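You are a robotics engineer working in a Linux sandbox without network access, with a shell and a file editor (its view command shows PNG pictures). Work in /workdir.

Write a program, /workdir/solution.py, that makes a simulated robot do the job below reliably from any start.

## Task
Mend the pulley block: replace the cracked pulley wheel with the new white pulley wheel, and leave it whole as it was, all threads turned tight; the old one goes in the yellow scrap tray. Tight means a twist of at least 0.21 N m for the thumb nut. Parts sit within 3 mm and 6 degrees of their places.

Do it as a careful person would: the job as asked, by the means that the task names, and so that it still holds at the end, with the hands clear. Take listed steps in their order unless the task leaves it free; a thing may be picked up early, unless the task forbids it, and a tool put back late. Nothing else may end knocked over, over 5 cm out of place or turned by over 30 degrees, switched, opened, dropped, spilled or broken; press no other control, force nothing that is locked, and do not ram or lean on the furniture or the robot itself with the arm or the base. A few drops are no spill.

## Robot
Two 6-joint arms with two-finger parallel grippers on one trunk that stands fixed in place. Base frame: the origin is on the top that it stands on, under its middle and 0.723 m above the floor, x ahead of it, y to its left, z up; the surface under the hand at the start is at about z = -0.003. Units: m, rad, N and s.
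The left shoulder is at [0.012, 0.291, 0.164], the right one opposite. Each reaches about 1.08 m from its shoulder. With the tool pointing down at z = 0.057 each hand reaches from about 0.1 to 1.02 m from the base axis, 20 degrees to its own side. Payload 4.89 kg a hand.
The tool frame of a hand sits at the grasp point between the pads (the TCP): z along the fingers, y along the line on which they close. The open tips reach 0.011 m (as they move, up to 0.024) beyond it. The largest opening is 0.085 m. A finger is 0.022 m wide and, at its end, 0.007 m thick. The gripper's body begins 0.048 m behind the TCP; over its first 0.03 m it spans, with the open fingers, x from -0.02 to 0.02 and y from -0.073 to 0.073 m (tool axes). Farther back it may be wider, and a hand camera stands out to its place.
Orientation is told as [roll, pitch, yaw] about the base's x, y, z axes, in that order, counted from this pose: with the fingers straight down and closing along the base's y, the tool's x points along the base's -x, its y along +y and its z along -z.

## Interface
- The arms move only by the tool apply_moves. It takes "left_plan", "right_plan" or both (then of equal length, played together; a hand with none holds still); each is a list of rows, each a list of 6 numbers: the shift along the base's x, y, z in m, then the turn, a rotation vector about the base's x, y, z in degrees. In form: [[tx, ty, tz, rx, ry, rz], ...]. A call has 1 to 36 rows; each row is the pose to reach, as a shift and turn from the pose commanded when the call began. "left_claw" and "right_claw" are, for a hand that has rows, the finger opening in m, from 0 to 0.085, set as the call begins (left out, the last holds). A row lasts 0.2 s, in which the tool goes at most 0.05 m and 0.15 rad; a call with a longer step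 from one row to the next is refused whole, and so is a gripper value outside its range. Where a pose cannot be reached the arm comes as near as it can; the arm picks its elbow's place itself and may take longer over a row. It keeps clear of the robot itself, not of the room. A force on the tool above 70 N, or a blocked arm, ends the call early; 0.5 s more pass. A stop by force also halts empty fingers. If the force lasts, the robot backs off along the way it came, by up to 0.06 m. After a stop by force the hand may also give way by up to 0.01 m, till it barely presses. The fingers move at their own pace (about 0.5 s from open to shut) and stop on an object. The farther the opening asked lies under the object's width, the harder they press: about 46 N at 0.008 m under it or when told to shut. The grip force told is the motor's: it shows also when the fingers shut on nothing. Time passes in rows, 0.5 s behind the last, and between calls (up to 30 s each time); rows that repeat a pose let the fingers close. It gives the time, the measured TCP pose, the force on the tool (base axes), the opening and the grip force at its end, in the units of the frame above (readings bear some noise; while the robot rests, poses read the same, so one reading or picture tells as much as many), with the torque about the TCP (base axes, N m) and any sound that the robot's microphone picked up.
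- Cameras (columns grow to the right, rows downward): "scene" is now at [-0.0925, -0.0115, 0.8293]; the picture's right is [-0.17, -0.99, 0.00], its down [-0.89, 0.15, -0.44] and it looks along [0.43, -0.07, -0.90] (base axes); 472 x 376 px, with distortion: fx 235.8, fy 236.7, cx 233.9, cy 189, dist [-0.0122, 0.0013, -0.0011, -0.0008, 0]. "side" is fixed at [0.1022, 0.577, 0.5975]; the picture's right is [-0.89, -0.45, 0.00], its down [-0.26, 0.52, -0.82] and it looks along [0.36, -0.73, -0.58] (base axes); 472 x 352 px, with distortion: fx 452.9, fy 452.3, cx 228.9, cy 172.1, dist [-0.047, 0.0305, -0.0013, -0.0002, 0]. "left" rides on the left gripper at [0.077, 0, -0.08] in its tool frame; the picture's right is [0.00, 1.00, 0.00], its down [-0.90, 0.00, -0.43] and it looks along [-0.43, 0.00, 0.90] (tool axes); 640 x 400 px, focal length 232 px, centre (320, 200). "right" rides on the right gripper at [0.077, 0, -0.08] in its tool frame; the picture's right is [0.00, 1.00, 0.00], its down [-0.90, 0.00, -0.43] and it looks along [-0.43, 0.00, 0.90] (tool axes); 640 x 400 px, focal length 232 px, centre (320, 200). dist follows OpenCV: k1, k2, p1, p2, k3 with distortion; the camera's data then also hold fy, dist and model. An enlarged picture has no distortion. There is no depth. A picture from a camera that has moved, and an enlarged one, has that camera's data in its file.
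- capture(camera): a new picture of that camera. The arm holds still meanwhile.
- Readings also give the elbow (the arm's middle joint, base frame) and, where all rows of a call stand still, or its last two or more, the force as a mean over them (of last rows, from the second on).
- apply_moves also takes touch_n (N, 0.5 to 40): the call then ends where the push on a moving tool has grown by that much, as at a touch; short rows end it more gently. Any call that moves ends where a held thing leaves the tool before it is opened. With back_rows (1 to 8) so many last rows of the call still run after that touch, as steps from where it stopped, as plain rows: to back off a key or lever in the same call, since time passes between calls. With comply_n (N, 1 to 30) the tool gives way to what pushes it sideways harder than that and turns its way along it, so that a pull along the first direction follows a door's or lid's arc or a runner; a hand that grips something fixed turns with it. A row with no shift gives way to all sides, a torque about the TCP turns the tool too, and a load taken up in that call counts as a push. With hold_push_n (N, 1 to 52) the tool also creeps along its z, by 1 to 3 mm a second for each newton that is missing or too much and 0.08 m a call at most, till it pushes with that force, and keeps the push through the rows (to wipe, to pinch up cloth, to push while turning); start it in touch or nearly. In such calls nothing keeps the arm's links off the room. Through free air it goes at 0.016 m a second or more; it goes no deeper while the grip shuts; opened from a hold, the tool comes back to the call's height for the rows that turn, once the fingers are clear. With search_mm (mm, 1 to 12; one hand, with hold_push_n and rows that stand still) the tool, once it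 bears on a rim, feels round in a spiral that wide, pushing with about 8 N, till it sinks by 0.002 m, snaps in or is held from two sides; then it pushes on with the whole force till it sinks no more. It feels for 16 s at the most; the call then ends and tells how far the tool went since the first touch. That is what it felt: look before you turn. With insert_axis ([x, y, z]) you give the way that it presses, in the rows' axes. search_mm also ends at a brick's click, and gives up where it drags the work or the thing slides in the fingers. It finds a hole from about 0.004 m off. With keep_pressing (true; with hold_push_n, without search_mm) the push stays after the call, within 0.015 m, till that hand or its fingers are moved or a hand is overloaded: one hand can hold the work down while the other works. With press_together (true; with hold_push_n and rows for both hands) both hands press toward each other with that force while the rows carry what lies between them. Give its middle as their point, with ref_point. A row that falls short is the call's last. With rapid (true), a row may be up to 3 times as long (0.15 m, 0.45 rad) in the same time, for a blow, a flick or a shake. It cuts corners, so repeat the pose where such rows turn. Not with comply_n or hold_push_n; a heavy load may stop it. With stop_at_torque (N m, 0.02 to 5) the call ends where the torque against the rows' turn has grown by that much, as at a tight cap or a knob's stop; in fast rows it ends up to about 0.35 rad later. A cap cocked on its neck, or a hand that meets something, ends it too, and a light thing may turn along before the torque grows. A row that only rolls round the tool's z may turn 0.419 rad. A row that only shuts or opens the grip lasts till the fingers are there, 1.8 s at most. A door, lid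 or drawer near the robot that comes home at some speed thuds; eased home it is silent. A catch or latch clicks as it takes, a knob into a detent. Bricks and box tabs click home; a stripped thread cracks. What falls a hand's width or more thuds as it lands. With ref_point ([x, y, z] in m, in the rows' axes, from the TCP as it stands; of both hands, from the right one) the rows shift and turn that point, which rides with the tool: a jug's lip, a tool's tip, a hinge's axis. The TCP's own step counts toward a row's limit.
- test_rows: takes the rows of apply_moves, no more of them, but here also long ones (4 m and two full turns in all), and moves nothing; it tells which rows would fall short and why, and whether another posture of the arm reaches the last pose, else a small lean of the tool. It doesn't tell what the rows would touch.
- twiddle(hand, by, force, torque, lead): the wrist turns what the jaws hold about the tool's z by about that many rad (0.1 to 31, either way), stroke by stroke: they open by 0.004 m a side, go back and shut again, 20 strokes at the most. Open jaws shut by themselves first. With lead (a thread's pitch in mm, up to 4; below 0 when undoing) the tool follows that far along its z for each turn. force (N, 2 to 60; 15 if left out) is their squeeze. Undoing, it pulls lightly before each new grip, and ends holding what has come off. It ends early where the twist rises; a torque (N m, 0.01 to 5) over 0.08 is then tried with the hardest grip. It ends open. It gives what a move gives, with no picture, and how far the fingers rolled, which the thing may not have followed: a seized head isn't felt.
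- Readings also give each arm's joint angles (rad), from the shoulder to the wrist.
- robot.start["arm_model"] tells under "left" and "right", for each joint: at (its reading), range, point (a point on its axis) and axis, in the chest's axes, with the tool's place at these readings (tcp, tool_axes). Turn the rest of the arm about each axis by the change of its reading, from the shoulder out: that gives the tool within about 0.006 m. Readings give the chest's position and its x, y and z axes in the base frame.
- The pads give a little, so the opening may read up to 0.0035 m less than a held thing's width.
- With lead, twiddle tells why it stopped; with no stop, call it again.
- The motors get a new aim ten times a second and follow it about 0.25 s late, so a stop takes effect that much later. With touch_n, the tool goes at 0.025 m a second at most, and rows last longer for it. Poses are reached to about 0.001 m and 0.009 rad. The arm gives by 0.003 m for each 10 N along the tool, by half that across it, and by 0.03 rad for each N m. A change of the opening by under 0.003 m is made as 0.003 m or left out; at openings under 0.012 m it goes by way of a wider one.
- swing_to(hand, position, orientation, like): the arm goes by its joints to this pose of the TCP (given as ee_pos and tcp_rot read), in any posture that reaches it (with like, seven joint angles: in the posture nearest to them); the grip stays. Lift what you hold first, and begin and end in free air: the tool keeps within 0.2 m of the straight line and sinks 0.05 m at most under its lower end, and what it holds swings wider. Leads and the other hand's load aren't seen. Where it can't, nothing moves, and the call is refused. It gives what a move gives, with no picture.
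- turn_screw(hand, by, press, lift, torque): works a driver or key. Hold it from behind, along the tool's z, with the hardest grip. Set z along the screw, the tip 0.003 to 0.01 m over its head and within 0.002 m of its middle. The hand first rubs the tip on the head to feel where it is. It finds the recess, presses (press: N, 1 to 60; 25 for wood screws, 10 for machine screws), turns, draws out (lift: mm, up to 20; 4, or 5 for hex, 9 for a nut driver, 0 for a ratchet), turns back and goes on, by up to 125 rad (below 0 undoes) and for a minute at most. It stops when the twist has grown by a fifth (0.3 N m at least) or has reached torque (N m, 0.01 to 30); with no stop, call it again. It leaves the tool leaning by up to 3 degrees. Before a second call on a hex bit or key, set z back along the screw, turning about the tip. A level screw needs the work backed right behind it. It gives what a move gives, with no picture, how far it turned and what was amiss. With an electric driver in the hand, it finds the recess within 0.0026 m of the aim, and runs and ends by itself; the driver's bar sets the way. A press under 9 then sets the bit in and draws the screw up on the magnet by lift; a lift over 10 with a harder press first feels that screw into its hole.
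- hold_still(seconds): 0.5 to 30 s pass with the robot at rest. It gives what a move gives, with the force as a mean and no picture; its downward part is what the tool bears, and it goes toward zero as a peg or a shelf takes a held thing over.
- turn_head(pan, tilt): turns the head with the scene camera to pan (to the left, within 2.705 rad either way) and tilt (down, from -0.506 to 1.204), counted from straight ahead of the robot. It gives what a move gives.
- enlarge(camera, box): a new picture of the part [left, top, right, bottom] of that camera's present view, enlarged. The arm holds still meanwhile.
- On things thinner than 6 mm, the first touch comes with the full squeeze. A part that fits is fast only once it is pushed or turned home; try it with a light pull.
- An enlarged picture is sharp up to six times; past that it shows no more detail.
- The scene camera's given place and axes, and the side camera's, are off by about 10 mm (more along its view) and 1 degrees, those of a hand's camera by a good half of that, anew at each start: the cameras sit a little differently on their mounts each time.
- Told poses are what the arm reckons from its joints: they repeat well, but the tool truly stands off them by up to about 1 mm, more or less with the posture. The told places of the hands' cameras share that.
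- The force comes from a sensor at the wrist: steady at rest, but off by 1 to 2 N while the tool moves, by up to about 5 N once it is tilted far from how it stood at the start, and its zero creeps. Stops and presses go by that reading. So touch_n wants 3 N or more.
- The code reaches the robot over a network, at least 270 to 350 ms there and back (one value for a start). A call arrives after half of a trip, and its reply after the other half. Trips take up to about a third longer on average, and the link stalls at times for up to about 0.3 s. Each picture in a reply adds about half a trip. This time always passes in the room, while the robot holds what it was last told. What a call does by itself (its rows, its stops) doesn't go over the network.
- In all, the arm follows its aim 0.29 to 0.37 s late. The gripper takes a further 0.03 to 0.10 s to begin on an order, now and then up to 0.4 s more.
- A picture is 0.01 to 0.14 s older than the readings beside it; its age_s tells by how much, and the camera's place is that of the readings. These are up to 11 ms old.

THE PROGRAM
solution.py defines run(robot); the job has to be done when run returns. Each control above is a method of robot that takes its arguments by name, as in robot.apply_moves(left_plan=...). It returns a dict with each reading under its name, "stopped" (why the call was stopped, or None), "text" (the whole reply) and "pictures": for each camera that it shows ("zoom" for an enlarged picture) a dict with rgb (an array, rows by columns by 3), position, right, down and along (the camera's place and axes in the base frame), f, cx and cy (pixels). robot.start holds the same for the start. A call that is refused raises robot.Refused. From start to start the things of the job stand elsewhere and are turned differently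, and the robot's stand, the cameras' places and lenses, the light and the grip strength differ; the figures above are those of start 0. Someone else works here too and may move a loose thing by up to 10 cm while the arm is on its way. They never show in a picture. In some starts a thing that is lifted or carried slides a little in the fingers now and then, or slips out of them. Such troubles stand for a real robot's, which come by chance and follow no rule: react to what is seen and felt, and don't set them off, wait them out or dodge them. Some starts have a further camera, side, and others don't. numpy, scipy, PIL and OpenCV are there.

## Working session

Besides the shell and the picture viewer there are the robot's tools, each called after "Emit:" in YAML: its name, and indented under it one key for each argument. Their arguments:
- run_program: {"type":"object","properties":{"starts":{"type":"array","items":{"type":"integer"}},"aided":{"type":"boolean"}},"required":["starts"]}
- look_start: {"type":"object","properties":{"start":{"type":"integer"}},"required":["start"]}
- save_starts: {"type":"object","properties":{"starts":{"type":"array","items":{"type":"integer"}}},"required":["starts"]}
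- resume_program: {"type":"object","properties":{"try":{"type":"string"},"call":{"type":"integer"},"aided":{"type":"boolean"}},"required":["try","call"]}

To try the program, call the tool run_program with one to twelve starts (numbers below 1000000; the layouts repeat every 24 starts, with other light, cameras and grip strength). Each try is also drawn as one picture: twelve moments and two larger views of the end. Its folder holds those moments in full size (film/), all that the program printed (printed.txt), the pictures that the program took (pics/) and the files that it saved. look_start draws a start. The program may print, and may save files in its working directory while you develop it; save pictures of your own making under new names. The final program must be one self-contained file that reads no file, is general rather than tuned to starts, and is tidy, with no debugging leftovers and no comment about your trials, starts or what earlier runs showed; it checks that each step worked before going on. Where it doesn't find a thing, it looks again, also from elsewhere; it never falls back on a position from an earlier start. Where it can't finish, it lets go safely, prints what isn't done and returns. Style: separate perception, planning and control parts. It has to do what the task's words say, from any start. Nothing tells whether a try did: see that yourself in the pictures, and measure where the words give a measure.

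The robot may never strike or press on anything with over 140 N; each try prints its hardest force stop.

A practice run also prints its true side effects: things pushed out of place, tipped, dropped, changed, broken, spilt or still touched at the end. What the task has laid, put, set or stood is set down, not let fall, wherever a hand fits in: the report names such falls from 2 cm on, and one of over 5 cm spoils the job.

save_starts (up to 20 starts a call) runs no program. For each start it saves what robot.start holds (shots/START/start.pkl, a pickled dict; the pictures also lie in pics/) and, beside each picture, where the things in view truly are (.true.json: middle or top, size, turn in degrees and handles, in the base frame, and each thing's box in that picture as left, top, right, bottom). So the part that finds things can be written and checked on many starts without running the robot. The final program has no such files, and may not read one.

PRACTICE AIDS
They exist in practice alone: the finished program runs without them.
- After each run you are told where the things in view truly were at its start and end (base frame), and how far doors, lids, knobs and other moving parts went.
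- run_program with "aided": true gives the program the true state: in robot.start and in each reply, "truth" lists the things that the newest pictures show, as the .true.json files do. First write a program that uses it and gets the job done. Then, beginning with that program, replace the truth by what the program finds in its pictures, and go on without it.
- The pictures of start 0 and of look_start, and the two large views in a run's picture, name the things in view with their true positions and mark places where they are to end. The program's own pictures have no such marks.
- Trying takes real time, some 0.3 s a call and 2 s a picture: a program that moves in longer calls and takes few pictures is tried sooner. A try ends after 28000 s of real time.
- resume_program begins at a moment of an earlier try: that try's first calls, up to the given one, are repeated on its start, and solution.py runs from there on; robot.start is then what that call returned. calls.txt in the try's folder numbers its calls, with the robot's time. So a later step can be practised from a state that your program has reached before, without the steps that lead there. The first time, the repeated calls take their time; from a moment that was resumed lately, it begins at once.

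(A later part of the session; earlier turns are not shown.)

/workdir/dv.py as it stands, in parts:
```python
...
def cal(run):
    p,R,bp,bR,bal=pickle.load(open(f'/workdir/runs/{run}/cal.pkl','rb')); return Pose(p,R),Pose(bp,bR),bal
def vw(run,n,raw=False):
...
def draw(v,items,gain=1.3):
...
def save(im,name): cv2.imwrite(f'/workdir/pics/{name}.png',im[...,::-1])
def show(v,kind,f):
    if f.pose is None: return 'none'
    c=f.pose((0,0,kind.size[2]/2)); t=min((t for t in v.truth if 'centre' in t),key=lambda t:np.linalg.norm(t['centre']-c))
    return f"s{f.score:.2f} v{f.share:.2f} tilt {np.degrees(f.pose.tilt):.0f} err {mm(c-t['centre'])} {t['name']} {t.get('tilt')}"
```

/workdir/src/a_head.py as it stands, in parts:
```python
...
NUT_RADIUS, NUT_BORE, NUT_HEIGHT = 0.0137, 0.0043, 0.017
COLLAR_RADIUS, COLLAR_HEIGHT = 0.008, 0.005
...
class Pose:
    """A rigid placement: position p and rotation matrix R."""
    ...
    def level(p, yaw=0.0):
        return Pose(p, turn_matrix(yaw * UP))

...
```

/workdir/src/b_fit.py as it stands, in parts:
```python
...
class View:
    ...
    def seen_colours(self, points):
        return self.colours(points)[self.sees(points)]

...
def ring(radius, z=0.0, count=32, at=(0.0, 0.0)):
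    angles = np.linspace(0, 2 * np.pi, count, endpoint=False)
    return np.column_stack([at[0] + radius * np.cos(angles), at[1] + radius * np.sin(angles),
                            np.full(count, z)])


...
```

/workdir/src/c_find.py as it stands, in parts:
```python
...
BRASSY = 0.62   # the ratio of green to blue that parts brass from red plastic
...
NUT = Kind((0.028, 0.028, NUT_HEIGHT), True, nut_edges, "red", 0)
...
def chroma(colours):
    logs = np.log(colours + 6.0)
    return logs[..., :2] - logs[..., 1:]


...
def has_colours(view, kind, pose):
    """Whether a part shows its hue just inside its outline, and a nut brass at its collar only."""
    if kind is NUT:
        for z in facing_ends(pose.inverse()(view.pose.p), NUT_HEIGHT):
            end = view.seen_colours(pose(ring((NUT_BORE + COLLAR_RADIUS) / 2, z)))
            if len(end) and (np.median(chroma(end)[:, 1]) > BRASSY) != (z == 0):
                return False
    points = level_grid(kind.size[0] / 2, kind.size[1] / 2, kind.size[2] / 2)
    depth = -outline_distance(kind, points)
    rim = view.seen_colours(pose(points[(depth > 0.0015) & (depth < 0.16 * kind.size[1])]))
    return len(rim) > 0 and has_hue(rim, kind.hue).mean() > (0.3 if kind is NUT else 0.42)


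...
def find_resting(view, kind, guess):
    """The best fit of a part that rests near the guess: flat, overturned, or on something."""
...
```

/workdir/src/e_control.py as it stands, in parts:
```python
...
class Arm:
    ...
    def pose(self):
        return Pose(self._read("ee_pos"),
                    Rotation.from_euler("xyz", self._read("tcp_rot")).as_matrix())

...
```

```bash
cd /workdir && grep -n "FAULT\|SETBACK" runs/017_start29/log.txt | head -20; echo; grep -n "FAULT\|SETBACK" runs/017_start40/log.txt | head -30; cat src/z_dev.py src/z_fault.py; cat dv.py
```

```text
85:[87 171s] FAULT left thumb nut tcp -16.4 86.2 119.7 [('thumb nut', '-32.9 32.3 13.5', 180), ('thumb nut', '62.9 0.4 65.5', 0)]
86:[87 171s] SETBACK in park the left thumb nut is not in the fingers
148:[126 219s] SETBACK in take the hand found no way to the left thumb nut
165:[142 236s] SETBACK in take the hand found no way to the left thumb nut
180:[158 252s] SETBACK in take the hand found no way to the left thumb nut
195:[174 267s] SETBACK in take the hand found no way to the left thumb nut
210:[190 283s] SETBACK in take the hand found no way to the left thumb nut
225:[206 299s] SETBACK in take the hand found no way to the left thumb nut
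240:[222 315s] SETBACK in take the hand found no way to the left thumb nut
255:[238 330s] SETBACK in take the hand found no way to the left thumb nut
270:[254 346s] SETBACK in take the hand found no way to the left thumb nut
285:[270 362s] SETBACK in take the hand found no way to the left thumb nut
300:[286 378s] SETBACK in take the hand found no way to the left thumb nut
317:[302 394s] SETBACK in take the hand found no way to the left thumb nut
332:[318 410s] SETBACK in take the hand found no way to the left thumb nut
347:[334 426s] SETBACK in take the hand found no way to the left thumb nut
362:[350 441s] SETBACK in take the hand found no way to the left thumb nut

151:[150 308s] FAULT right thumb nut tcp 61.2 28.2 120.4 [('thumb nut', '-0.3 117.5 8.0', 0), ('thumb nut', '76.1 45.8 12.0', 159)]
152:[150 308s] SETBACK in park the right thumb nut is not in the fingers
172:[163 331s] SETBACK in take the right thumb nut has moved
195:[179 357s] SETBACK in take the hand found no way to the right thumb nut
218:[195 375s] SETBACK in take the hand found no way to the right thumb nut
241:[211 392s] SETBACK in take the hand found no way to the right thumb nut
262:[227 410s] SETBACK in take the hand found no way to the right thumb nut
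285:[243 428s] SETBACK in take the hand found no way to the right thumb nut
308:[259 446s] SETBACK in take the hand found no way to the right thumb nut
331:[275 464s] SETBACK in take the hand found no way to the right thumb nut
354:[291 481s] SETBACK in take the hand found no way to the right thumb nut
377:[307 499s] SETBACK in take the hand found no way to the right thumb nut
400:[323 517s] SETBACK in take the hand found no way to the right thumb nut
423:[339 534s] SETBACK in take the hand found no way to the right thumb nut
446:[355 552s] SETBACK in take the hand found no way to the right thumb nut
467:[371 570s] SETBACK in take the hand found no way to the right thumb nut
490:[387 587s] SETBACK in take the hand found no way to the right thumb nut


# ---- dev only
import pickle, re, traceback, time as _time
_log = open("log.txt", "w", buffering=1)
_state = dict(n=0, pic=0, truth=None, t=0)
def _mm(x): return " ".join(f"{v*1000:.1f}" for v in x)
def _p(P): return "None" if P is None else f"({_mm(P.p)} y{np.degrees(P.yaw):.1f} t{np.degrees(P.tilt):.1f})"
def _say(*a): print(f"[{_state['n']} {_state['t']:.0f}s]", *a, file=_log)
class _Proxy:
    def __init__(s, robot): s._r = robot; s.start = robot.start; s.Refused = robot.Refused
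    def __getattr__(s, name):
        def call(**kw):
            _state["n"] += 1
            try: r = getattr(s._r, name)(**kw)
            except s.Refused as e: _say("REFUSED", name, e); raise
            _state["t"] = r.get("time_s", _state["t"])
            if name in ("capture", "enlarge"):
                pic = dict(list(r["pictures"].values())[0]); _state["truth"] = r.get("truth")
                pic["rgb"] = cv2.imencode(".png", pic["rgb"])[1]
                pickle.dump((pic, _state.get("move"), r.get("truth")), open(f"v{_state['n']:04d}.pkl", "wb"))
            elif name == "test_rows":
                if "fall short" in r["text"]: _say("  test", r["text"][:160].replace("\n", " "))
            elif "left_ee_pos" in r:
                _state["move"] = {k: v for k, v in r.items() if k.startswith("left")}
                extra = [l[:130] for l in r["text"].split("\n") if not l.startswith(("left_", "right_", "chest", "head", "time_s")) and "joints allow" not in l]
                plan = kw.get("left_plan") or kw.get("right_plan") or [[0] * 6]
                opts = {k: v for k, v in kw.items() if not k.endswith("plan")}
                _say("  mv", "R" if "right_plan" in kw else "", len(plan), _mm(plan[-1][:3]), np.round(plan[-1][3:], 1).tolist(), opts, "->", _mm(r["left_ee_pos"]), r["left_tcp_rot"], "F", r["left_force"], "Mz", r["left_moment"][2], "w", r["left_grip_width"], r["left_grasp_force"], extra or "")
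            return r
        return call
def _wrap(owner, name, show):
    f = getattr(owner, name) if not isinstance(owner, dict) else owner[name]
    def g(*a, **k):
        if show is None: _say("STEP", name, *[x.name for x in a if isinstance(x, Part)])
        try: r = f(*a, **k)
        except (Setback, GiveUp) as e:
            if show is None: _say("SETBACK in", name, e)
            raise
        if show: _say(name, show(a, r))
        return r
    if isinstance(owner, dict): owner[name] = g
    else: setattr(owner, name, g)
def _err(pose, size):
    if not _state["truth"] or pose is None: return ""
    c = pose((0, 0, size / 2)); t = min((t for t in _state["truth"] if "centre" in t), key=lambda t: np.linalg.norm(t["centre"] - c))
    return f"err {_mm(c - t['centre'])} {t['name']} tilt {t.get('tilt')}"
_G = globals()
_wrap(_G, "best_fit", lambda a, r: f"{a[1].hue} {a[1].size[0]} n{len(a[2])} f{len(a[3])} {_p(r.pose)} s{r.score:.2f} v{r.share:.2f} {_err(r.pose, a[1].size[2])}")
_wrap(_G, "find_held", lambda a, r: _p(r))
_wrap(_G, "is_bare", lambda a, r: r)
_wrap(_G, "find_block", lambda a, r: _p(r))
_wrap(_G, "calibrate", lambda a, r: f"{_mm(r[0].p)} {_p(r[1])} gap {r[2]*1000:.2f}")
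_wrap(Bench, "locate_block", lambda a, r: _p(a[0].block) + _err(a[0].block, 0.005))
def _dump(a, r):
    b = a[0]; pickle.dump((b.camera.correction.p, b.camera.correction.R, b.block.p, b.block.R, b.camera.balance), open("cal.pkl", "wb")); return _p(b.block)
_wrap(Bench, "set_up", _dump)
_wrap(Thread, "tighten", lambda a, r: r)
for _n in ("take", "park", "scrap", "mount", "back_off", "withdraw"): _wrap(Repair, _n, None)
for _n in ("search", "make_room"): _wrap(Bench, _n, None)
_wrap(Arm, "feel_for_hole", None)
_run = run
def run(robot):
    t = _time.time()
    try: _run(_Proxy(robot))
    except Exception: print(traceback.format_exc()[-900:]); _say(traceback.format_exc())
    print("sim", _state["t"], "real", round(_time.time() - t))

# ---- dev only: lets parts fall on purpose, to test the recovery
import os, random
_F = dict(bench=None, plan=None, claw=0.085, done=set(), rng=None)
_init = Bench.__init__
def _init2(s, robot):
    _init(s, robot); _F["bench"] = s
    _F["rng"] = random.Random(int(abs(robot.start["left_ee_pos"][0] * 1e4) + robot.start["pictures"]["scene"]["rgb"].sum()))
Bench.__init__ = _init2
_transfer = Repair.transfer
def _transfer2(s, part, put):
    rng = _F["rng"]
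    _F["plan"] = [rng.choice([2, 2, 2, 3]), rng.random()] if rng.random() < (0.75 if part.kind is NUT else 0.3) else None
    return _transfer(s, part, put)
Repair.transfer = _transfer2
_get = _Proxy.__getattr__
def _get2(s, name):
    call = _get(s, name)
    if name != "apply_moves": return call
    def faulty(**kw):
        _F["claw"] = kw.get("left_claw", _F["claw"]); b, plan = _F["bench"], _F["plan"]
        if not (plan and b.held and set(kw) == {"left_plan"}): return call(**kw)
        plan[0] -= 1
        if plan[0] >= 0: return call(**kw)
        _F["plan"] = None
        rows = np.array(kw["left_plan"]); k = int(plan[1] * (len(rows) - 2))
        call(left_plan=rows[:k + 1].tolist())
        call(left_plan=(rows[k + 1:k + 5] - rows[k]).tolist(), left_claw=b.arm.opening + 0.006)
        r = call(left_plan=[[0] * 6], left_claw=_F["claw"])
        c = _get(s, "capture")(camera="left"); key = b.held.name.split()[-1]
        _say("FAULT", b.held.name, "tcp", _mm(b.block.inverse()(r["left_ee_pos"])), [(t["name"], _mm(b.block.inverse()(t["centre"])), t.get("tilt")) for t in c["truth"] if key in t["name"]])
        r["stopped"] = "the held thing left the tool"
        return r
    return faulty
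_Proxy.__getattr__ = _get2
# helpers for dev-run pickles
import glob,numpy as np,time,sys,os,pickle
exec(''.join(open(f'/workdir/src/{n}.py').read() for n in ('a_head','b_fit','c_find','d_plan')))
def mm(x): return np.round(np.array(x)*1000,1)
def cal(run):
    p,R,bp,bR,bal=pickle.load(open(f'/workdir/runs/{run}/cal.pkl','rb')); return Pose(p,R),Pose(bp,bR),bal
def vw(run,n,raw=False):
    pic,m,tr=pickle.load(open(f'/workdir/runs/{run}/v{n:04d}.pkl','rb'))
    pic['rgb']=cv2.imdecode(pic['rgb'],1)
    corr,block,bal=(None,None,1.0) if raw else cal(run)
    v=View(pic,corr,bal); v.truth=tr; v.raw=pic['rgb']; v.m=m
    if m:
        v.hand=Pose(m['left_ee_pos'],Rotation.from_euler('xyz',m['left_tcp_rot']).as_matrix())
        for b in finger_bodies(m['left_grip_width']): v.hide(v.hand(b))
    return v
def draw(v,items,gain=1.3):
    im=np.clip(v.raw*gain,0,255).astype(np.uint8)
    im=cv2.resize(im,None,fx=2,fy=2,interpolation=cv2.INTER_CUBIC)
    cs,_=cv2.findContours(cv2.resize((v.usable<0.5).astype(np.uint8),None,fx=2,fy=2),cv2.RETR_LIST,cv2.CHAIN_APPROX_SIMPLE); cv2.drawContours(im,cs,-1,(255,0,255),2)
    for k,(model,pose) in enumerate(items):
        for e in model(pose.inverse()(v.pose.p)):
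            for u in v.project(pose(e.points)):
                if abs(u).max()<3000: cv2.circle(im,tuple(np.round((u*2+0.5)*16).astype(int).tolist()),32,[(0,255,0),(255,0,0),(0,0,255)][k%3],-1,cv2.LINE_AA,4)
    return im
def save(im,name): cv2.imwrite(f'/workdir/pics/{name}.png',im[...,::-1])
def show(v,kind,f):
    if f.pose is None: return 'none'
    c=f.pose((0,0,kind.size[2]/2)); t=min((t for t in v.truth if 'centre' in t),key=lambda t:np.linalg.norm(t['centre']-c))
    return f"s{f.score:.2f} v{f.share:.2f} tilt {np.degrees(f.pose.tilt):.0f} err {mm(c-t['centre'])} {t['name']} {t.get('tilt')}"
```

```bash
cd /workdir && sed -n 151,220p runs/017_start40/log.txt | cut -c1-200
```

```text
[150 308s] FAULT right thumb nut tcp 61.2 28.2 120.4 [('thumb nut', '-0.3 117.5 8.0', 0), ('thumb nut', '76.1 45.8 12.0', 159)]
[150 308s] SETBACK in park the right thumb nut is not in the fingers
[150 308s] STEP back_off
[151 310s]   mv  3 0.0 0.0 0.0 [0.0, 0.0, 0.0] {} -> 311.1 -140.5 121.3 [-0.033, 0.005, 0.656] F [0.2, 0.5, 0.9] Mz 0.0 w 0.0161 0.2 
[152 311s]   mv  1 0.0 0.0 0.0 [0.0, 0.0, 0.0] {'left_claw': 0.0281} -> 311.1 -140.5 121.4 [-0.033, 0.005, 0.656] F [0.0, 0.3, 0.2] Mz 0.01 w 0.0281 0.1 
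[153 313s]   mv  3 0.0 0.0 0.0 [0.0, 0.0, 0.0] {} -> 311.1 -140.5 121.3 [-0.033, 0.005, 0.656] F [0.1, 0.2, 0.5] Mz 0.0 w 0.0281 0.0 
[154 314s]   mv  1 0.0 0.0 0.0 [0.0, 0.0, 0.0] {'left_claw': 0.085} -> 311.1 -140.5 121.3 [-0.033, 0.005, 0.658] F [0.1, 0.6, 0.6] Mz 0.01 w 0.0853 0.0 
[154 314s] STEP take right thumb nut
[156 319s]   mv  18 -27.3 -1.1 4.6 [2.0, -1.3, -126.4] {'left_claw': 0.085} -> 284.2 -141.8 125.8 [0.0, 0.0, -1.55] F [0.4, 0.2, 0.6] Mz 0.01 w 0.0853 0.0 
[157 319s] best_fit red 0.028 n2 f2 (309.3 -128.4 58.0 y-88.7 t0.0) s0.32 v1.00 err 26.3 12.6 40.5 distance sleeve tilt 0
[157 319s] best_fit red 0.028 n50 f2 (304.1 -129.2 63.5 y54.5 t41.3) s0.48 v1.00 err 25.6 8.5 43.9 distance sleeve tilt 0
[157 319s] best_fit red 0.028 n15 f5 (327.3 -156.4 7.8 y-88.7 t19.7) s0.83 v1.00 err -2.2 1.5 2.8 thumb nut tilt 159
[159 324s]   mv  10 41.4 -5.3 -4.8 [-19.5, 6.9, 59.5] {'left_claw': 0.085} -> 325.4 -147.4 121.2 [-0.268, -0.216, -0.471] F [0.9, -0.7, 1.1] Mz -0.02 w 0.0853 0.1 
[160 324s] best_fit red 0.028 n3 f2 (325.3 -156.5 7.8 y-88.7 t19.7) s0.65 v0.78 err -4.2 1.3 2.8 thumb nut tilt 159
[160 324s] best_fit red 0.028 n75 f2 (331.4 -154.5 10.6 y-103.8 t41.3) s0.68 v0.77 err -3.1 1.8 4.0 thumb nut tilt 159
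[160 324s] best_fit red 0.028 n20 f5 (337.0 -157.7 -3.8 y-94.1 t27.2) s0.79 v0.79 err 4.2 -2.3 -9.3 thumb nut tilt 159
[161 326s]   mv  3 -2.1 1.6 0.0 [-0.1, 0.1, -0.1] {'left_claw': 0.04} -> 323.4 -145.5 121.2 [-0.269, -0.217, -0.473] F [1.3, -0.5, 0.9] Mz -0.05 w 0.0403 0.1 
[162 331s]   mv  18 -0.1 -0.3 -82.9 [-0.0, 0.1, 0.1] {'touch_n': 4.0} -> 323.4 -145.6 38.2 [-0.269, -0.217, -0.473] F [0.9, -0.7, 0.4] Mz -0.02 w 0.0403 0.0 
[163 331s] best_fit red 0.028 n1 f2 None s0.00 v0.00 
[163 331s] best_fit red 0.028 n25 f2 None s0.00 v0.00 
[163 331s] best_fit red 0.028 n5 f5 None s0.00 v0.00 
[163 331s] SETBACK in take the right thumb nut has moved
[163 331s] STEP back_off
[164 333s]   mv  3 0.0 0.0 0.0 [0.0, 0.0, 0.0] {} -> 323.4 -145.6 38.2 [-0.269, -0.217, -0.473] F [0.9, -0.2, 0.8] Mz -0.02 w 0.0403 0.1 
[165 335s]   mv  1 0.0 0.0 0.0 [0.0, 0.0, 0.0] {'left_claw': 0.0523} -> 323.4 -145.6 38.2 [-0.269, -0.217, -0.473] F [1.2, -0.6, 0.9] Mz -0.01 w 0.052 0.2 
[166 337s]   mv  8 0.0 0.0 82.8 [0.0, 0.0, 0.0] {} -> 323.0 -145.7 121.1 [-0.269, -0.217, -0.473] F [1.5, -0.5, 1.0] Mz -0.07 w 0.0525 0.0 
[167 339s]   mv  1 0.0 0.0 0.0 [0.0, 0.0, 0.0] {'left_claw': 0.085} -> 323.0 -145.7 121.0 [-0.269, -0.217, -0.473] F [1.4, -0.3, 0.9] Mz -0.07 w 0.0853 0.1 
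[167 339s] STEP take right thumb nut
[169 341s]   mv  6 0.3 -0.1 0.0 [-1.9, 10.1, 28.3] {'left_claw': 0.085} -> 323.9 -146.2 120.9 [-0.347, -0.049, 0.031] F [1.2, -0.1, 0.5] Mz -0.06 w 0.0853 0.1 
[170 341s] best_fit red 0.028 n2 f2 (325.5 -154.5 5.1 y-88.7 t0.0) s0.64 v0.75 err -2.5 -0.5 0.6 thumb nut tilt 159
[170 341s] best_fit red 0.028 n50 f2 (328.0 -147.9 10.6 y-29.8 t41.3) s0.65 v0.74 err -2.7 1.2 4.0 thumb nut tilt 159
[170 341s] best_fit red 0.028 n15 f5 (338.5 -153.7 -7.9 y-32.4 t28.6) s0.78 v0.78 err 7.2 -2.2 -13.5 thumb nut tilt 159
[172 349s]   mv  25 1.6 -8.3 0.1 [5.2, -30.9, -177.2] {'left_claw': 0.085} -> 325.1 -154.5 121.2 [0.003, -0.004, -3.117] F [0.4, 0.1, 0.4] Mz 0.0 w 0.0853 0.0 
[173 349s] best_fit red 0.028 n2 f2 None s0.00 v0.00 
[173 349s] best_fit red 0.028 n50 f2 (325.1 -153.0 10.6 y75.1 t41.3) s0.51 v1.00 err 2.6 -0.4 4.0 thumb nut tilt 159
[173 349s] best_fit red 0.028 n15 f5 (319.9 -151.7 0.7 y69.1 t47.8) s0.74 v1.00 err -2.4 -0.4 -6.6 thumb nut tilt 159
[175 354s]   mv  14 -5.2 2.8 39.8 [0.3, -0.0, 89.9] {'left_claw': 0.085} -> 319.7 -152.0 161.0 [0.004, -0.002, -1.55] F [0.2, 0.7, 0.7] Mz -0.01 w 0.0853 0.0 
[176 354s] best_fit red 0.028 n2 f2 None s0.00 v0.00 
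[176 354s] best_fit red 0.028 n50 f2 (334.3 -161.8 -0.8 y-135.1 t41.3) s0.66 v1.00 err 2.3 -3.9 -7.4 thumb nut tilt 159
[176 354s] best_fit red 0.028 n15 f5 (333.1 -159.4 3.9 y-143.3 t35.6) s0.86 v1.00 err 1.8 -1.7 -2.2 thumb nut tilt 159
[178 357s]   mv  3 13.4 -7.4 0.0 [0.1, 0.2, 0.1] {'left_claw': 0.085} -> 333.8 -158.4 161.0 [-0.005, -0.002, -1.543] F [0.4, 0.2, 0.8] Mz 0.01 w 0.0853 0.1 
[179 357s] best_fit red 0.028 n2 f2 (333.0 -159.8 3.9 y-148.0 t35.6) s0.75 v1.00 err 2.0 -1.9 -2.2 thumb nut tilt 159
[179 357s] best_fit red 0.028 n50 f2 (333.8 -160.1 4.7 y-138.7 t41.3) s0.76 v1.00 err 2.1 -1.9 -1.9 thumb nut tilt 159
[179 357s] best_fit red 0.028 n15 f5 (333.4 -160.3 2.0 y-147.8 t36.8) s0.77 v1.00 err 2.1 -2.5 -4.2 thumb nut tilt 159
[179 357s] SETBACK in take the hand found no way to the right thumb nut
[179 357s] STEP back_off
[180 360s]   mv  3 0.0 0.0 0.0 [0.0, 0.0, 0.0] {} -> 333.8 -158.4 161.0 [-0.005, -0.002, -1.543] F [0.1, 0.1, 0.8] Mz 0.01 w 0.0853 0.1 
[181 361s]   mv  1 0.0 0.0 0.0 [0.0, 0.0, 0.0] {'left_claw': 0.085} -> 333.8 -158.4 161.0 [-0.005, -0.002, -1.543] F [0.3, 0.4, 0.7] Mz 0.01 w 0.0853 0.1 
[182 362s]   mv  3 0.0 0.0 0.0 [0.0, 0.0, 0.0] {} -> 333.8 -158.4 161.0 [-0.005, -0.002, -1.543] F [0.2, 0.4, 0.8] Mz 0.0 w 0.0853 0.0 
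[183 364s]   mv  1 0.0 0.0 0.0 [0.0, 0.0, 0.0] {'left_claw': 0.085} -> 333.8 -158.4 161.0 [-0.005, -0.002, -1.543] F [0.1, 0.1, 1.0] Mz 0.0 w 0.0853 0.1 
[183 364s] STEP take right thumb nut
[185 366s]   mv  3 -0.8 -1.4 0.0 [0.1, -0.3, -0.3] {'left_claw': 0.085} -> 332.4 -160.4 161.0 [0.003, 0.008, -1.552] F [0.0, 0.1, 0.6] Mz -0.01 w 0.0853 0.1 
[186 366s] best_fit red 0.028 n2 f2 (333.1 -159.4 3.9 y-145.0 t35.6) s0.76 v1.00 err 1.9 -1.6 -2.2 thumb nut tilt 159
[186 366s] best_fit red 0.028 n50 f2 (334.6 -158.7 4.7 y-127.0 t41.3) s0.71 v1.00 err 2.1 -1.3 -1.9 thumb nut tilt 159
[186 366s] best_fit red 0.028 n15 f5 (333.0 -159.6 2.5 y-127.2 t34.3) s0.76 v1.00 err 1.9 -2.0 -3.5 thumb nut tilt 159
[188 369s]   mv  3 0.7 1.0 0.0 [-0.5, 0.2, 0.2] {'left_claw': 0.085} -> 333.5 -159.4 161.1 [0.004, -0.002, -1.552] F [0.2, 0.0, 0.9] Mz 0.01 w 0.0853 0.1 
[189 369s] best_fit red 0.028 n2 f2 (333.1 -159.6 3.9 y-147.5 t35.6) s0.73 v1.00 err 2.1 -1.7 -2.2 thumb nut tilt 159
[189 369s] best_fit red 0.028 n50 f2 (334.0 -159.9 4.7 y-137.9 t41.3) s0.75 v1.00 err 2.2 -1.7 -1.9 thumb nut tilt 159
[189 369s] best_fit red 0.028 n15 f5 (333.5 -160.2 2.1 y-142.7 t36.5) s0.76 v1.00 err 2.2 -2.4 -4.1 thumb nut tilt 159
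[191 372s]   mv  3 -0.4 -0.2 -0.1 [0.1, 0.2, 0.2] {'left_claw': 0.085} -> 333.5 -159.4 161.0 [-0.005, -0.002, -1.543] F [0.6, 0.7, 0.8] Mz 0.0 w 0.0853 0.0 
[192 372s] best_fit red 0.028 n2 f2 (332.9 -159.7 3.9 y-147.0 t35.6) s0.73 v1.00 err 1.8 -1.8 -2.2 thumb nut tilt 159
[192 372s] best_fit red 0.028 n50 f2 (333.7 -160.0 4.7 y-138.1 t41.3) s0.74 v1.00 err 2.0 -1.8 -1.9 thumb nut tilt 159
[192 372s] best_fit red 0.028 n15 f5 (333.3 -160.3 2.3 y-151.1 t37.6) s0.77 v1.00 err 1.9 -2.4 -3.9 thumb nut tilt 159
[194 375s]   mv  3 -0.6 -0.3 0.0 [0.1, -0.3, -0.3] {'left_claw': 0.085} -> 332.3 -159.3 161.1 [0.004, -0.002, -1.552] F [0.3, 0.5, 0.7] Mz -0.01 w 0.0853 0.0 
[195 375s] best_fit red 0.028 n2 f2 (333.1 -159.6 3.9 y-145.4 t35.6) s0.77 v1.00 err 2.0 -1.8 -2.2 thumb nut tilt 159
[195 375s] best_fit red 0.028 n50 f2 (333.8 -159.9 4.7 y-138.4 t41.3) s0.78 v1.00 err 2.1 -1.8 -1.9 thumb nut tilt 159
[195 375s] best_fit red 0.028 n15 f5 (333.6 -160.4 2.1 y-137.1 t38.4) s0.78 v1.00 err 2.0 -2.4 -4.2 thumb nut tilt 159
[195 375s] SETBACK in take the hand found no way to the right thumb nut
[195 375s] STEP back_off
[196 377s]   mv  3 0.0 0.0 0.0 [0.0, 0.0, 0.0] {} -> 332.3 -159.3 161.0 [0.004, -0.002, -1.552] F [0.2, 0.7, 0.7] Mz 0.0 w 0.0853 0.1 
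```

```bash
cd /workdir && sed -n 85,150p runs/017_start29/log.txt | cut -c1-170 | grep -v "  mv"
```

```text
[87 171s] FAULT left thumb nut tcp -16.4 86.2 119.7 [('thumb nut', '-32.9 32.3 13.5', 180), ('thumb nut', '62.9 0.4 65.5', 0)]
[87 171s] SETBACK in park the left thumb nut is not in the fingers
[87 171s] STEP back_off
[91 178s] STEP take left thumb nut
[94 181s] best_fit red 0.028 n2 f2 None s0.00 v0.00 
[94 181s] best_fit red 0.028 n50 f2 (270.4 -45.7 63.0 y-9.7 t41.3) s0.35 v1.00 err 16.4 6.8 43.4 distance sleeve tilt 0
[94 181s] best_fit red 0.028 n15 f5 (269.3 -49.6 59.3 y-1.2 t35.0) s0.40 v1.00 err 17.0 3.6 40.2 distance sleeve tilt 0
[94 181s] STEP search left thumb nut
[98 186s] best_fit red 0.028 n1 f2 None s0.00 v0.00 
[98 186s] best_fit red 0.028 n25 f2 None s0.00 v0.00 
[98 186s] best_fit red 0.028 n5 f5 None s0.00 v0.00 
[99 186s] best_fit red 0.028 n1 f2 None s0.00 v0.00 
[99 186s] best_fit red 0.028 n25 f2 None s0.00 v0.00 
[99 186s] best_fit red 0.028 n5 f5 None s0.00 v0.00 
[100 186s] best_fit red 0.028 n1 f2 None s0.00 v0.00 
[100 186s] best_fit red 0.028 n25 f2 None s0.00 v0.00 
[100 186s] best_fit red 0.028 n5 f5 None s0.00 v0.00 
[101 186s] best_fit red 0.028 n1 f2 None s0.00 v0.00 
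[101 186s] best_fit red 0.028 n25 f2 None s0.00 v0.00 
[101 186s] best_fit red 0.028 n5 f5 None s0.00 v0.00 
[102 186s] best_fit red 0.028 n1 f2 None s0.00 v0.00 
[102 186s] best_fit red 0.028 n25 f2 None s0.00 v0.00 
[102 186s] best_fit red 0.028 n5 f5 None s0.00 v0.00 
[103 186s] best_fit red 0.028 n1 f2 None s0.00 v0.00 
[103 186s] best_fit red 0.028 n25 f2 None s0.00 v0.00 
[103 186s] best_fit red 0.028 n5 f5 None s0.00 v0.00 
[107 194s] best_fit red 0.028 n1 f2 None s0.00 v0.00 
[107 194s] best_fit red 0.028 n25 f2 None s0.00 v0.00 
[107 194s] best_fit red 0.028 n5 f5 None s0.00 v0.00 
[108 194s] best_fit red 0.028 n1 f2 None s0.00 v0.00 
[108 194s] best_fit red 0.028 n25 f2 None s0.00 v0.00 
[108 194s] best_fit red 0.028 n5 f5 None s0.00 v0.00 
[109 194s] best_fit red 0.028 n1 f2 None s0.00 v0.00 
[109 194s] best_fit red 0.028 n25 f2 None s0.00 v0.00 
[109 194s] best_fit red 0.028 n5 f5 None s0.00 v0.00 
[110 194s] best_fit red 0.028 n2 f2 None s0.00 v0.00 
[110 194s] best_fit red 0.028 n50 f2 (284.6 -84.6 17.5 y0.0 t180.0) s0.79 v1.00 err -0.4 1.4 -5.0 thumb nut tilt 180
[110 194s] best_fit red 0.028 n15 f5 (284.8 -85.6 22.9 y112.8 t179.8) s0.90 v1.00 err -0.2 0.5 0.4 thumb nut tilt 180
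[111 194s] best_fit red 0.028 n1 f2 None s0.00 v0.00 
[111 194s] best_fit red 0.028 n25 f2 None s0.00 v0.00 
[111 194s] best_fit red 0.028 n5 f5 None s0.00 v0.00 
[112 194s] best_fit red 0.028 n1 f2 None s0.00 v0.00 
[112 194s] best_fit red 0.028 n25 f2 None s0.00 v0.00 
[112 194s] best_fit red 0.028 n5 f5 None s0.00 v0.00 
[116 206s] best_fit red 0.028 n1 f2 None s0.00 v0.00 
[116 206s] best_fit red 0.028 n25 f2 None s0.00 v0.00 
[116 206s] best_fit red 0.028 n5 f5 None s0.00 v0.00 
[117 206s] best_fit red 0.028 n2 f2 None s0.00 v0.00 
[117 206s] best_fit red 0.028 n50 f2 (284.5 -84.8 17.5 y0.0 t180.0) s0.92 v1.00 err -0.5 1.2 -5.0 thumb nut tilt 180
[120 214s] best_fit red 0.028 n2 f2 (285.3 -87.4 17.5 y0.0 t180.0) s0.84 v1.00 err 0.3 -1.4 -5.0 thumb nut tilt 180
[123 216s] best_fit red 0.028 n3 f2 (285.3 -87.4 17.5 y0.0 t180.0) s0.83 v1.00 err 0.3 -1.4 -5.0 thumb nut tilt 180
[126 219s] best_fit red 0.028 n3 f2 (285.0 -87.4 17.5 y0.0 t180.0) s0.82 v1.00 err 0.0 -1.4 -5.0 thumb nut tilt 180
[126 219s] SETBACK in take the hand found no way to the left thumb nut
[126 219s] STEP back_off
```

```bash
cd /workdir && cat src/b_fit.py && cat > t16.py <<'E'
from dv import *
run='017_start40'
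ims=[]
for n in (157,160,173,176):
    v=vw(run,n); ims.append(cv2.resize(draw(v,[]),(640,400)))
save(np.vstack([np.hstack(ims[:2]),np.hstack(ims[2:])]),'t16')
E
python3 t16.py
```

```text
# ======================================================================================
# Perception: pictures
# ======================================================================================

def camera_pose(picture):
    axes = np.column_stack([picture["right"], picture["down"], picture["along"]])
    return Pose(picture["position"], Rotation.from_matrix(axes).as_matrix())


class View:
    """A picture without distortion, the place it was taken from, and which pixels count."""

    def __init__(self, picture, correction=None, balance=1.0):
        self.told = camera_pose(picture)
        self.pose = self.told @ (correction or Pose())
        self.f = float(picture["f"])
        self.centre = np.array([picture["cx"], picture["cy"]], float) - 0.5
        self.rgb = cv2.GaussianBlur((picture["rgb"] * balance).astype(np.float32), (0, 0), 0.7)
        self.usable = np.ones(self.rgb.shape[:2], np.float32)
        self.hand = None
        self._blurred = {1: self.rgb}

    def depth(self, points):
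        return np.maximum((points - self.pose.p) @ self.pose.R[:, 2], 1e-3)

    def project(self, points):
        local = (points - self.pose.p) @ self.pose.R
        return self.centre + self.f * local[..., :2] / np.maximum(local[..., 2:], 1e-3)

    def on_level(self, pixels, z):
        """Where the rays through these pixels meet the level plane at height z."""
        slope = (np.asarray(pixels, float) - self.centre) / self.f
        rays = slope @ self.pose.R[:, :2].T + self.pose.R[:, 2]
        return self.pose.p + rays * (z - self.pose.p[2]) / np.minimum(rays[..., 2:], -0.05)

    def blurred(self, stride):
        if stride not in self._blurred:
            self._blurred[stride] = cv2.GaussianBlur(self.rgb, (0, 0), 0.6 * stride)
        return self._blurred[stride]

    def sees(self, points):
        return sample(self.usable, self.project(points)) > 0.99

    def colours(self, points):
        return sample(self.rgb, self.project(points))

    def seen_colours(self, points):
        return self.colours(points)[self.sees(points)]

    def silhouette(self, points):
        """A mask of the convex body with these corners."""
        pixels = np.clip(self.project(points), -5000, 5000).astype(np.int32)
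        return cv2.fillConvexPoly(np.zeros_like(self.usable), cv2.convexHull(pixels), 1.0)

    def hide(self, points):
        self.usable *= 1 - self.silhouette(points)

    def hide_all_but(self, points):
        self.usable *= self.silhouette(points)


def sample(image, pixels):
    """Values of an image at an array of pixel positions; zero outside it."""
    grid = np.asarray(pixels, np.float32)
    if grid.size == 0:
        return np.zeros(grid.shape[:-1] + image.shape[2:], np.float32)
    flat = grid.reshape(-1, grid.shape[-2], 2) if grid.ndim > 1 else grid.reshape(1, 1, 2)
    values = cv2.remap(image, np.clip(flat, -9, 9000), None, cv2.INTER_LINEAR)
    return values.reshape(grid.shape[:-1] + image.shape[2:])


# ======================================================================================
# Perception: edge models of the parts
# ======================================================================================

# An edge is a row of points with their tangents, a point on its inner side, a cue (the mix
# of red, green and blue that the inner side has more of, or None for any contrast), and
# how far the real edge may lie from it.
Edge = namedtuple("Edge", "points tangents inside cue slack", defaults=[0.0005])
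DARKER = (-0.33, -0.33, -0.33)
REDDER = (1.0, -0.7, -0.3)
YELLOWER = (0.2, 0.8, -1.0)
GREYER = (-1.0, 0.0, 1.0)


def ring(radius, z=0.0, count=32, at=(0.0, 0.0)):
    angles = np.linspace(0, 2 * np.pi, count, endpoint=False)
    return np.column_stack([at[0] + radius * np.cos(angles), at[1] + radius * np.sin(angles),
                            np.full(count, z)])


def rectangle(size, z=0.0):
    return np.array([[x * size[0] / 2, y * size[1] / 2, z]
                     for x, y in ((1, 1), (-1, 1), (-1, -1), (1, -1))])


def box_corners(xs, ys, zs):
    return np.array([[x, y, z] for x in xs for y in ys for z in zs], float)


def circle_edge(radius, z, cue, count=32, at=(0.0, 0.0)):
    points, middle = ring(radius, z, count, at), np.array([at[0], at[1], z])
    return Edge(points, np.cross(UP, points - middle) / radius, middle, cue)


def prism_outline(base, height, eye, cue, spacing, uprights=True):
    """The outline of an upright convex prism as it is seen from the eye."""
    ahead, rise, floor = np.roll(base, -1, axis=0), height * UP, base[0, 2]
    facing = np.sum((eye - base) * np.cross(ahead - base, UP), axis=1) > 0
    top, foot = facing != (eye[2] > floor + height), facing != (eye[2] < floor)
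    corner = (facing != np.roll(facing, 1)) & uprights
    starts = np.vstack([base[top] + rise, base[foot], base[corner]])
    spans = np.vstack([ahead[top] + rise, ahead[foot], base[corner] + rise]) - starts
    lengths = np.linalg.norm(spans, axis=1)
    counts = np.maximum(1, np.round(lengths / spacing)).astype(int)
    which = np.repeat(np.arange(len(counts)), counts)
    shares = np.array([(index + 0.5) / count for count in counts for index in range(count)])
    return Edge(starts[which] + spans[which] * shares[:, None], (spans / lengths[:, None])[which],
                base.mean(axis=0) + rise / 2, cue)


def facing_ends(eye, height):
    """Heights of those flat ends of a part that the eye looks onto, not just along."""
    margin = 0.3 * np.linalg.norm(eye)
    return [z for z, lead in ((height, eye[2] - height), (0.0, -eye[2])) if lead > margin]


def nut_edges(eye):
    knob = ring(NUT_RADIUS, COLLAR_HEIGHT, 60)
    edges = [prism_outline(knob, NUT_HEIGHT - COLLAR_HEIGHT, eye, REDDER, 0.003)]
    ends = facing_ends(eye, NUT_HEIGHT)
    if NUT_HEIGHT not in ends:
        collar = circle_edge(COLLAR_RADIUS, 0.0, YELLOWER, 40)
        shown = (collar.points @ eye > 0) | (eye[2] < 0)
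        edges.append(collar._replace(points=collar.points[shown], tangents=collar.tangents[shown]))
    return edges + [circle_edge(NUT_BORE, z, None, 24) for z in ends]


def wheel_edges(eye):
    rim = ring(WHEEL_RADIUS, WHEEL_CHAMFER, 72)
    edges = [prism_outline(rim, WHEEL_HEIGHT - 2 * WHEEL_CHAMFER, eye, None, 0.003, False)]
    for z in facing_ends(eye, WHEEL_HEIGHT):
        edges += [circle_edge(WHEEL_BUSH, z, YELLOWER), circle_edge(WHEEL_BORE, z, None, 16)]
    return edges


def cover_edges(eye):
    edges = [prism_outline(rectangle(COVER_SIZE), COVER_SIZE[2], eye, None, 0.0025)]
    for z in facing_ends(eye, COVER_SIZE[2]):
        edges += [circle_edge(radius, z, None, 20, (x, 0.0)) for x, radius in (
            (-STUD_AT, COVER_STUD_HOLE), (0.0, COVER_AXLE_HOLE), (STUD_AT, COVER_STUD_HOLE))]
    return edges


def tray_edges(eye):
    outline = prism_outline(rectangle(TRAY_SIZE), TRAY_SIZE[2], eye, YELLOWER, 0.004, False)
    return [outline._replace(slack=0.002)]


def plate_edges(eye):
    holes = rectangle(2 * np.array(PLATE_HOLE_AT))
    return [prism_outline(rectangle(PLATE_SIZE), PLATE_SIZE[2], eye, GREYER, 0.003)] + [
        circle_edge(PLATE_HOLE, PLATE_SIZE[2], DARKER, 16, hole[:2]) for hole in holes]


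# ======================================================================================
# Perception: fitting the models to pictures
# ======================================================================================

Match = namedtuple("Match", "points normals pixels contrast scale share")
Fit = namedtuple("Fit", "pose score share")
SLIDE, RISE, ROLL, PITCH, TURN = (0, 1), (2,), (3,), (4,), (5,)
FINE_SEARCH = (0.003, 0.002, 0.0012, 0.0008, 0.0008)
ROUGH_SEARCH = (0.006, 0.004) + FINE_SEARCH
LEAST_CONTRAST = 0.05


def edges_seen(view, model, pose):
    """The edges that a part at this pose shows to the camera, which is kept outside it."""
    eye = pose.inverse()(view.pose.p) + 1e-9
    return model(eye * max(1.0, 0.095 / np.linalg.norm(eye)))


def match_edges(view, model, pose, width):
    """For each visible point of the model, find the clearest edge within width of it."""
    edges = edges_seen(view, model, pose)
    points = np.vstack([edge.points for edge in edges])
    tangents = np.vstack([edge.tangents for edge in edges])
    insides = np.vstack([np.tile(edge.inside, (len(edge.points), 1)) for edge in edges])
    cues = np.vstack([np.tile(edge.cue or (0, 0, 0), (len(edge.points), 1)) for edge in edges])

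    pixels = view.project(pose(points))
    along = view.project(pose(points + 1e-4 * tangents)) - pixels
    normals = along[:, ::-1] * (1, -1) / (np.linalg.norm(along, axis=1, keepdims=True) + 1e-12)
    inward = np.sum(normals * (pixels - view.project(pose(insides))), axis=1) < 0
    normals[inward] *= -1

    scale = view.f / np.maximum(view.depth(pose(points)), 0.04)
    reach = max(2.5, width * float(np.median(scale)))
    stride = max(1, int(reach / 7))
    count = int(np.ceil(reach / stride))
    offsets = np.arange(-count - 2, count + 3) * stride
    lines = pixels[:, None] + offsets[:, None] * normals[:, None]
    seen = sample(view.usable, lines).min(axis=1) > 0.99
    profiles = sample(view.blurred(stride), lines)
    profiles /= profiles.mean(axis=1, keepdims=True) + 10.0
    steps = profiles[:, :-2] - profiles[:, 2:]
    response = np.where(cues.any(axis=1)[:, None], np.einsum("nkc,nc->nk", steps, cues),
                        np.linalg.norm(steps, axis=2) / np.sqrt(3))

    before, middle, after = response[:, :-2], response[:, 1:-1], response[:, 2:]
    peaks = np.where((middle >= before) & (middle >= after), np.maximum(middle, 0), 0)
    best = np.argmax(peaks * (1 - 0.5 * (offsets[2:-2] / offsets[-3]) ** 2), axis=1)
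    at = np.arange(len(points)), best
    bend = np.minimum(before[at] - 2 * middle[at] + after[at], -1e-6)
    offset = offsets[2:-2][best] + stride * np.clip((before[at] - after[at]) / (2 * bend), -1, 1)
    found = pixels + offset[:, None] * normals
    return Match(points[seen], normals[seen], found[seen], peaks[at][seen], scale[seen],
                 float(seen.mean()))


def misfits(view, pose, match):
    """How far each model point lies from its edge, in m at the part."""
    gaps = view.project(pose(match.points)) - match.pixels
    return np.sum(gaps * match.normals, axis=1) / match.scale


def robust_step(misfit_of, count, matches, width):
    """The change of count parameters that best removes the misfits, ignoring stray edges."""
    misfit = misfit_of(np.zeros(count))
    slopes = np.column_stack([(misfit_of(1e-5 * unit) - misfit) / 1e-5 for unit in np.eye(count)])
    contrast = np.concatenate([match.contrast for match in matches])
    trust = np.clip(contrast / (3 * LEAST_CONTRAST), 0, 1) ** 2
    spread = np.maximum(0.35 * width, 0.7 / np.concatenate([match.scale for match in matches]))
    step, weights = np.zeros(count), trust
    for _ in range(6):
        normal = slopes.T @ (slopes * weights[:, None]) + 1e-5 * np.eye(count)
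        step = -np.linalg.solve(normal, slopes.T @ (weights * misfit))
        weights = trust / (1 + ((misfit + slopes @ step) / spread) ** 2) ** 2
    return step


def spread_over(freedoms, values):
    step = np.zeros(6)
    step[list(freedoms)] = values
    return step


def rate(view, model, pose):
    """The share of the model's visible points that lie on an edge, and the share visible."""
    slack = max(edge.slack for edge in edges_seen(view, model, pose))
    match = match_edges(view, model, pose, 2 * slack)
    near = np.abs(misfits(view, pose, match)) < np.maximum(slack, 0.9 / match.scale)
    hits = near & (match.contrast > LEAST_CONTRAST)
    return Fit(pose, float(hits.mean()) if len(hits) >= 20 else 0.0, match.share)


def fit(view, model, pose, freedoms, widths=FINE_SEARCH, frame=None):
    """Move a model onto the edges in the view, in the given freedoms of the given frame."""
    def misfit_of(values):
        return misfits(view, frame @ local.nudged(spread_over(freedoms, values)), match)

    frame = frame or Pose()
    local = frame.inverse() @ pose
    for width in widths:
        match = match_edges(view, model, frame @ local, width)
        if np.count_nonzero(match.contrast > LEAST_CONTRAST) < 15:
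            return Fit(frame @ local, 0.0, match.share)
        step = spread_over(freedoms, robust_step(misfit_of, len(freedoms), [match], width))
        excess = max(1.0, np.linalg.norm(step[:3]) / 0.008, np.linalg.norm(step[3:]) / 0.2)
        local = local.nudged(step / excess)
    return rate(view, model, frame @ local)


def nut_seats(block):
    return [block @ Pose((side * STUD_AT, 0, NUT_SEAT)) for side in (-1, 1)]


def calibrate(views, blocks):
    """Find how the camera truly sits on its mount from views of the whole block.

    blocks holds where each view, uncorrected, shows the block.  Returns the correction
    of the camera's pose, the block's pose, and how far the views still disagree on it.
    The camera's height is left as told, since views from an upright hand cannot show it.
    """
    def members(block):
        return [(nut_edges, seat) for seat in nut_seats(block)] + [(plate_edges, block)]

    def changed(values):
        return (correction.nudged(np.r_[values[:2] @ across_hand, values[2:5]]),
                block.nudged(spread_over(SLIDE + RISE + TURN, values[5:])))

    def misfit_of(values):
        mount, placed = changed(values)
        for view in views:
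            view.pose = view.told @ mount
        poses = [pose for _, pose in members(placed)]
        return np.concatenate([misfits(view, poses[index], match)
                               for view, index, match in sightings])

    correction, block, sightings = Pose(), blocks[0], []
    across_hand = np.linalg.svd(views[0].told.R[2:])[2][1:]
    for view, seen in zip(views, blocks):
        for index, seat in enumerate(nut_seats(seen)):
            nut = fit(view, nut_edges, seat, SLIDE, ROUGH_SEARCH).pose
            sightings.append((view, index, match_edges(view, nut_edges, nut, 0.0015)))
    for width in (0.1, 0.02, 0.004) + FINE_SEARCH:
        if width in FINE_SEARCH:
            sightings = [(view, index, match_edges(view, model, pose, width))
                         for view in views for index, (model, pose) in enumerate(members(block))]
        matches = [match for _, _, match in sightings]
        correction, block = changed(robust_step(misfit_of, 9, matches, width))
        for view in views:
            view.pose = view.told @ correction
    gaps = [apart(fit(view, nut_edges, seat, SLIDE, ROUGH_SEARCH).pose, seat)
            for view in views for seat in nut_seats(block)]
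    return correction, block, float(np.median(gaps))
```

View /workdir/pics/t16.png

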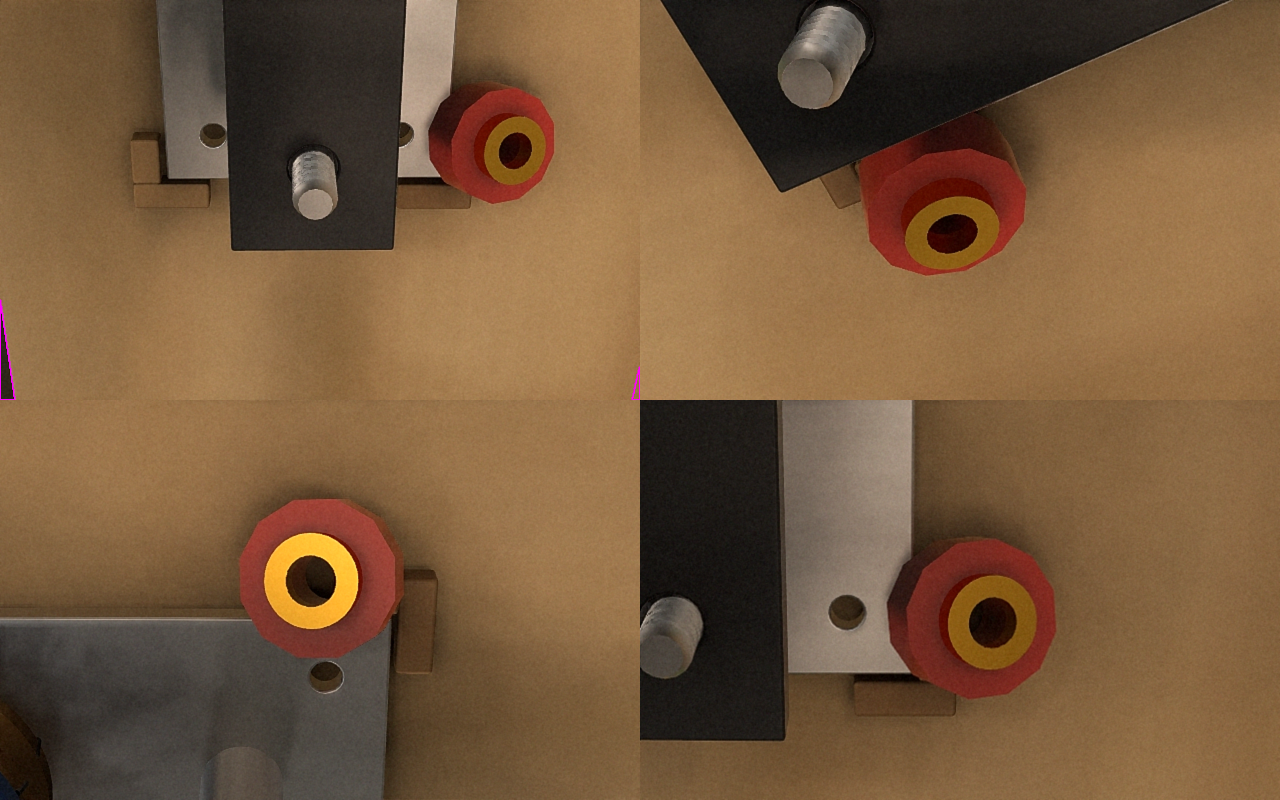

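```bash
cd /workdir && cp -r src src_v3 && python3 - <<'E'
import re
p='src/c_find.py'; s=open(p).read()
old='''            end = view.seen_colours(pose(ring((NUT_BORE + COLLAR_RADIUS) / 2, z)))
            if len(end) and (np.median(chroma(end)[:, 1]) > BRASSY) != (z == 0):
                return False
'''
new='''            end = view.seen_colours(pose(np.vstack([ring(share * NUT_RADIUS, z)
                                                    for share in (0.4, 0.5, 0.65, 0.8)])))
            if len(end) and (np.mean(chroma(end)[:, 1] > BRASSY) > 0.1) != (z == 0):
                return False
'''
assert old in s
open(p,'w').write(s.replace(old,new))
E
cat t13.py | head -40; ls runs | tail -25; cat > t17.py <<'E'
from dv import *
run='017_start40'
_,block,_=cal(run)
for n in (157,160,170,173,176,179):
    v=vw(run,n)
    t=[t for t in v.truth if t['name']=='thumb nut' and t.get('tilt',0)>100][0]
    g=Pose.level(np.r_[t['centre'][:2],block.p[2]],0)
    f=find_resting(v,NUT,g); print(n,show(v,NUT,f))
    if f.pose:
        f=find_resting(v,NUT,f.pose); print('   ',show(v,NUT,f))
E
python3 t17.py
```

```text
from dv import *
import re
bad=0;n=0
for d in sorted(glob.glob('runs/01[3-6]_*')):
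    run=os.path.basename(d); _,block,_=cal(run); seen=set()
    for l in open(d+'/log.txt'):
        m=re.match(r'\[(\d+) \d+s\] best_fit red \S+ n\d+ f2 \((\S+) (\S+) (\S+) y(\S+) t(\S+)\) s(\S+) v\S+ err (\S+) (\S+) (\S+) thumb nut tilt (\d+)',l)
        if not m or int(m[11])<20 or m[1] in seen or max(abs(float(m[i])) for i in (8,9))>8: continue
        seen.add(m[1]); v=vw(run,int(m[1]))
        t=min((t for t in v.truth if t['name']=='thumb nut'),key=lambda t:np.linalg.norm(np.array(t['centre'][:2])-np.array([float(m[2]),float(m[3])])/1000))
        for o in v.truth:
            if o['name']=='thumb nut' and o is not t: v.hide(Pose(np.array(o['centre'])-(0,0,.0085))(corners(NUT,.001)))
        f=find_resting(v,NUT,Pose.level((float(m[2])/1000,float(m[3])/1000,block.p[2]))); n+=1
        ok=f.pose and f.score>SOUND and abs(np.degrees(f.pose.tilt)-t['tilt'])<15 and np.linalg.norm(f.pose((0,0,.0085))-t['centre'])<.004
        if not ok: bad+=1; print(run,m[1],show(v,NUT,f))
print(bad,n)
014_start9
015_start0
015_start14
015_start20
015_start23
016_start19
016_start23
016_start24
016_start25
016_start27
016_start28
016_start30
016_start32
016_start33
016_start35
016_start37
016_start38
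017_start19
017_start28
017_start29
017_start31
017_start34
017_start36
017_start39
017_start40
157 none
160 none
170 none
173 s0.96 v1.00 tilt 158 err [ 1.4 -0.6  1.6] thumb nut 159
    s0.96 v1.00 tilt 158 err [ 1.4 -0.6  1.6] thumb nut 159
176 s0.96 v1.00 tilt 159 err [ 1.4 -0.8  0.3] thumb nut 159
    s0.96 v1.00 tilt 159 err [ 1.4 -0.7  0.3] thumb nut 159
179 s0.95 v1.00 tilt 159 err [ 1.6 -1.   0.1] thumb nut 159
    s0.95 v1.00 tilt 159 err [ 1.6 -1.   0.1] thumb nut 159
```

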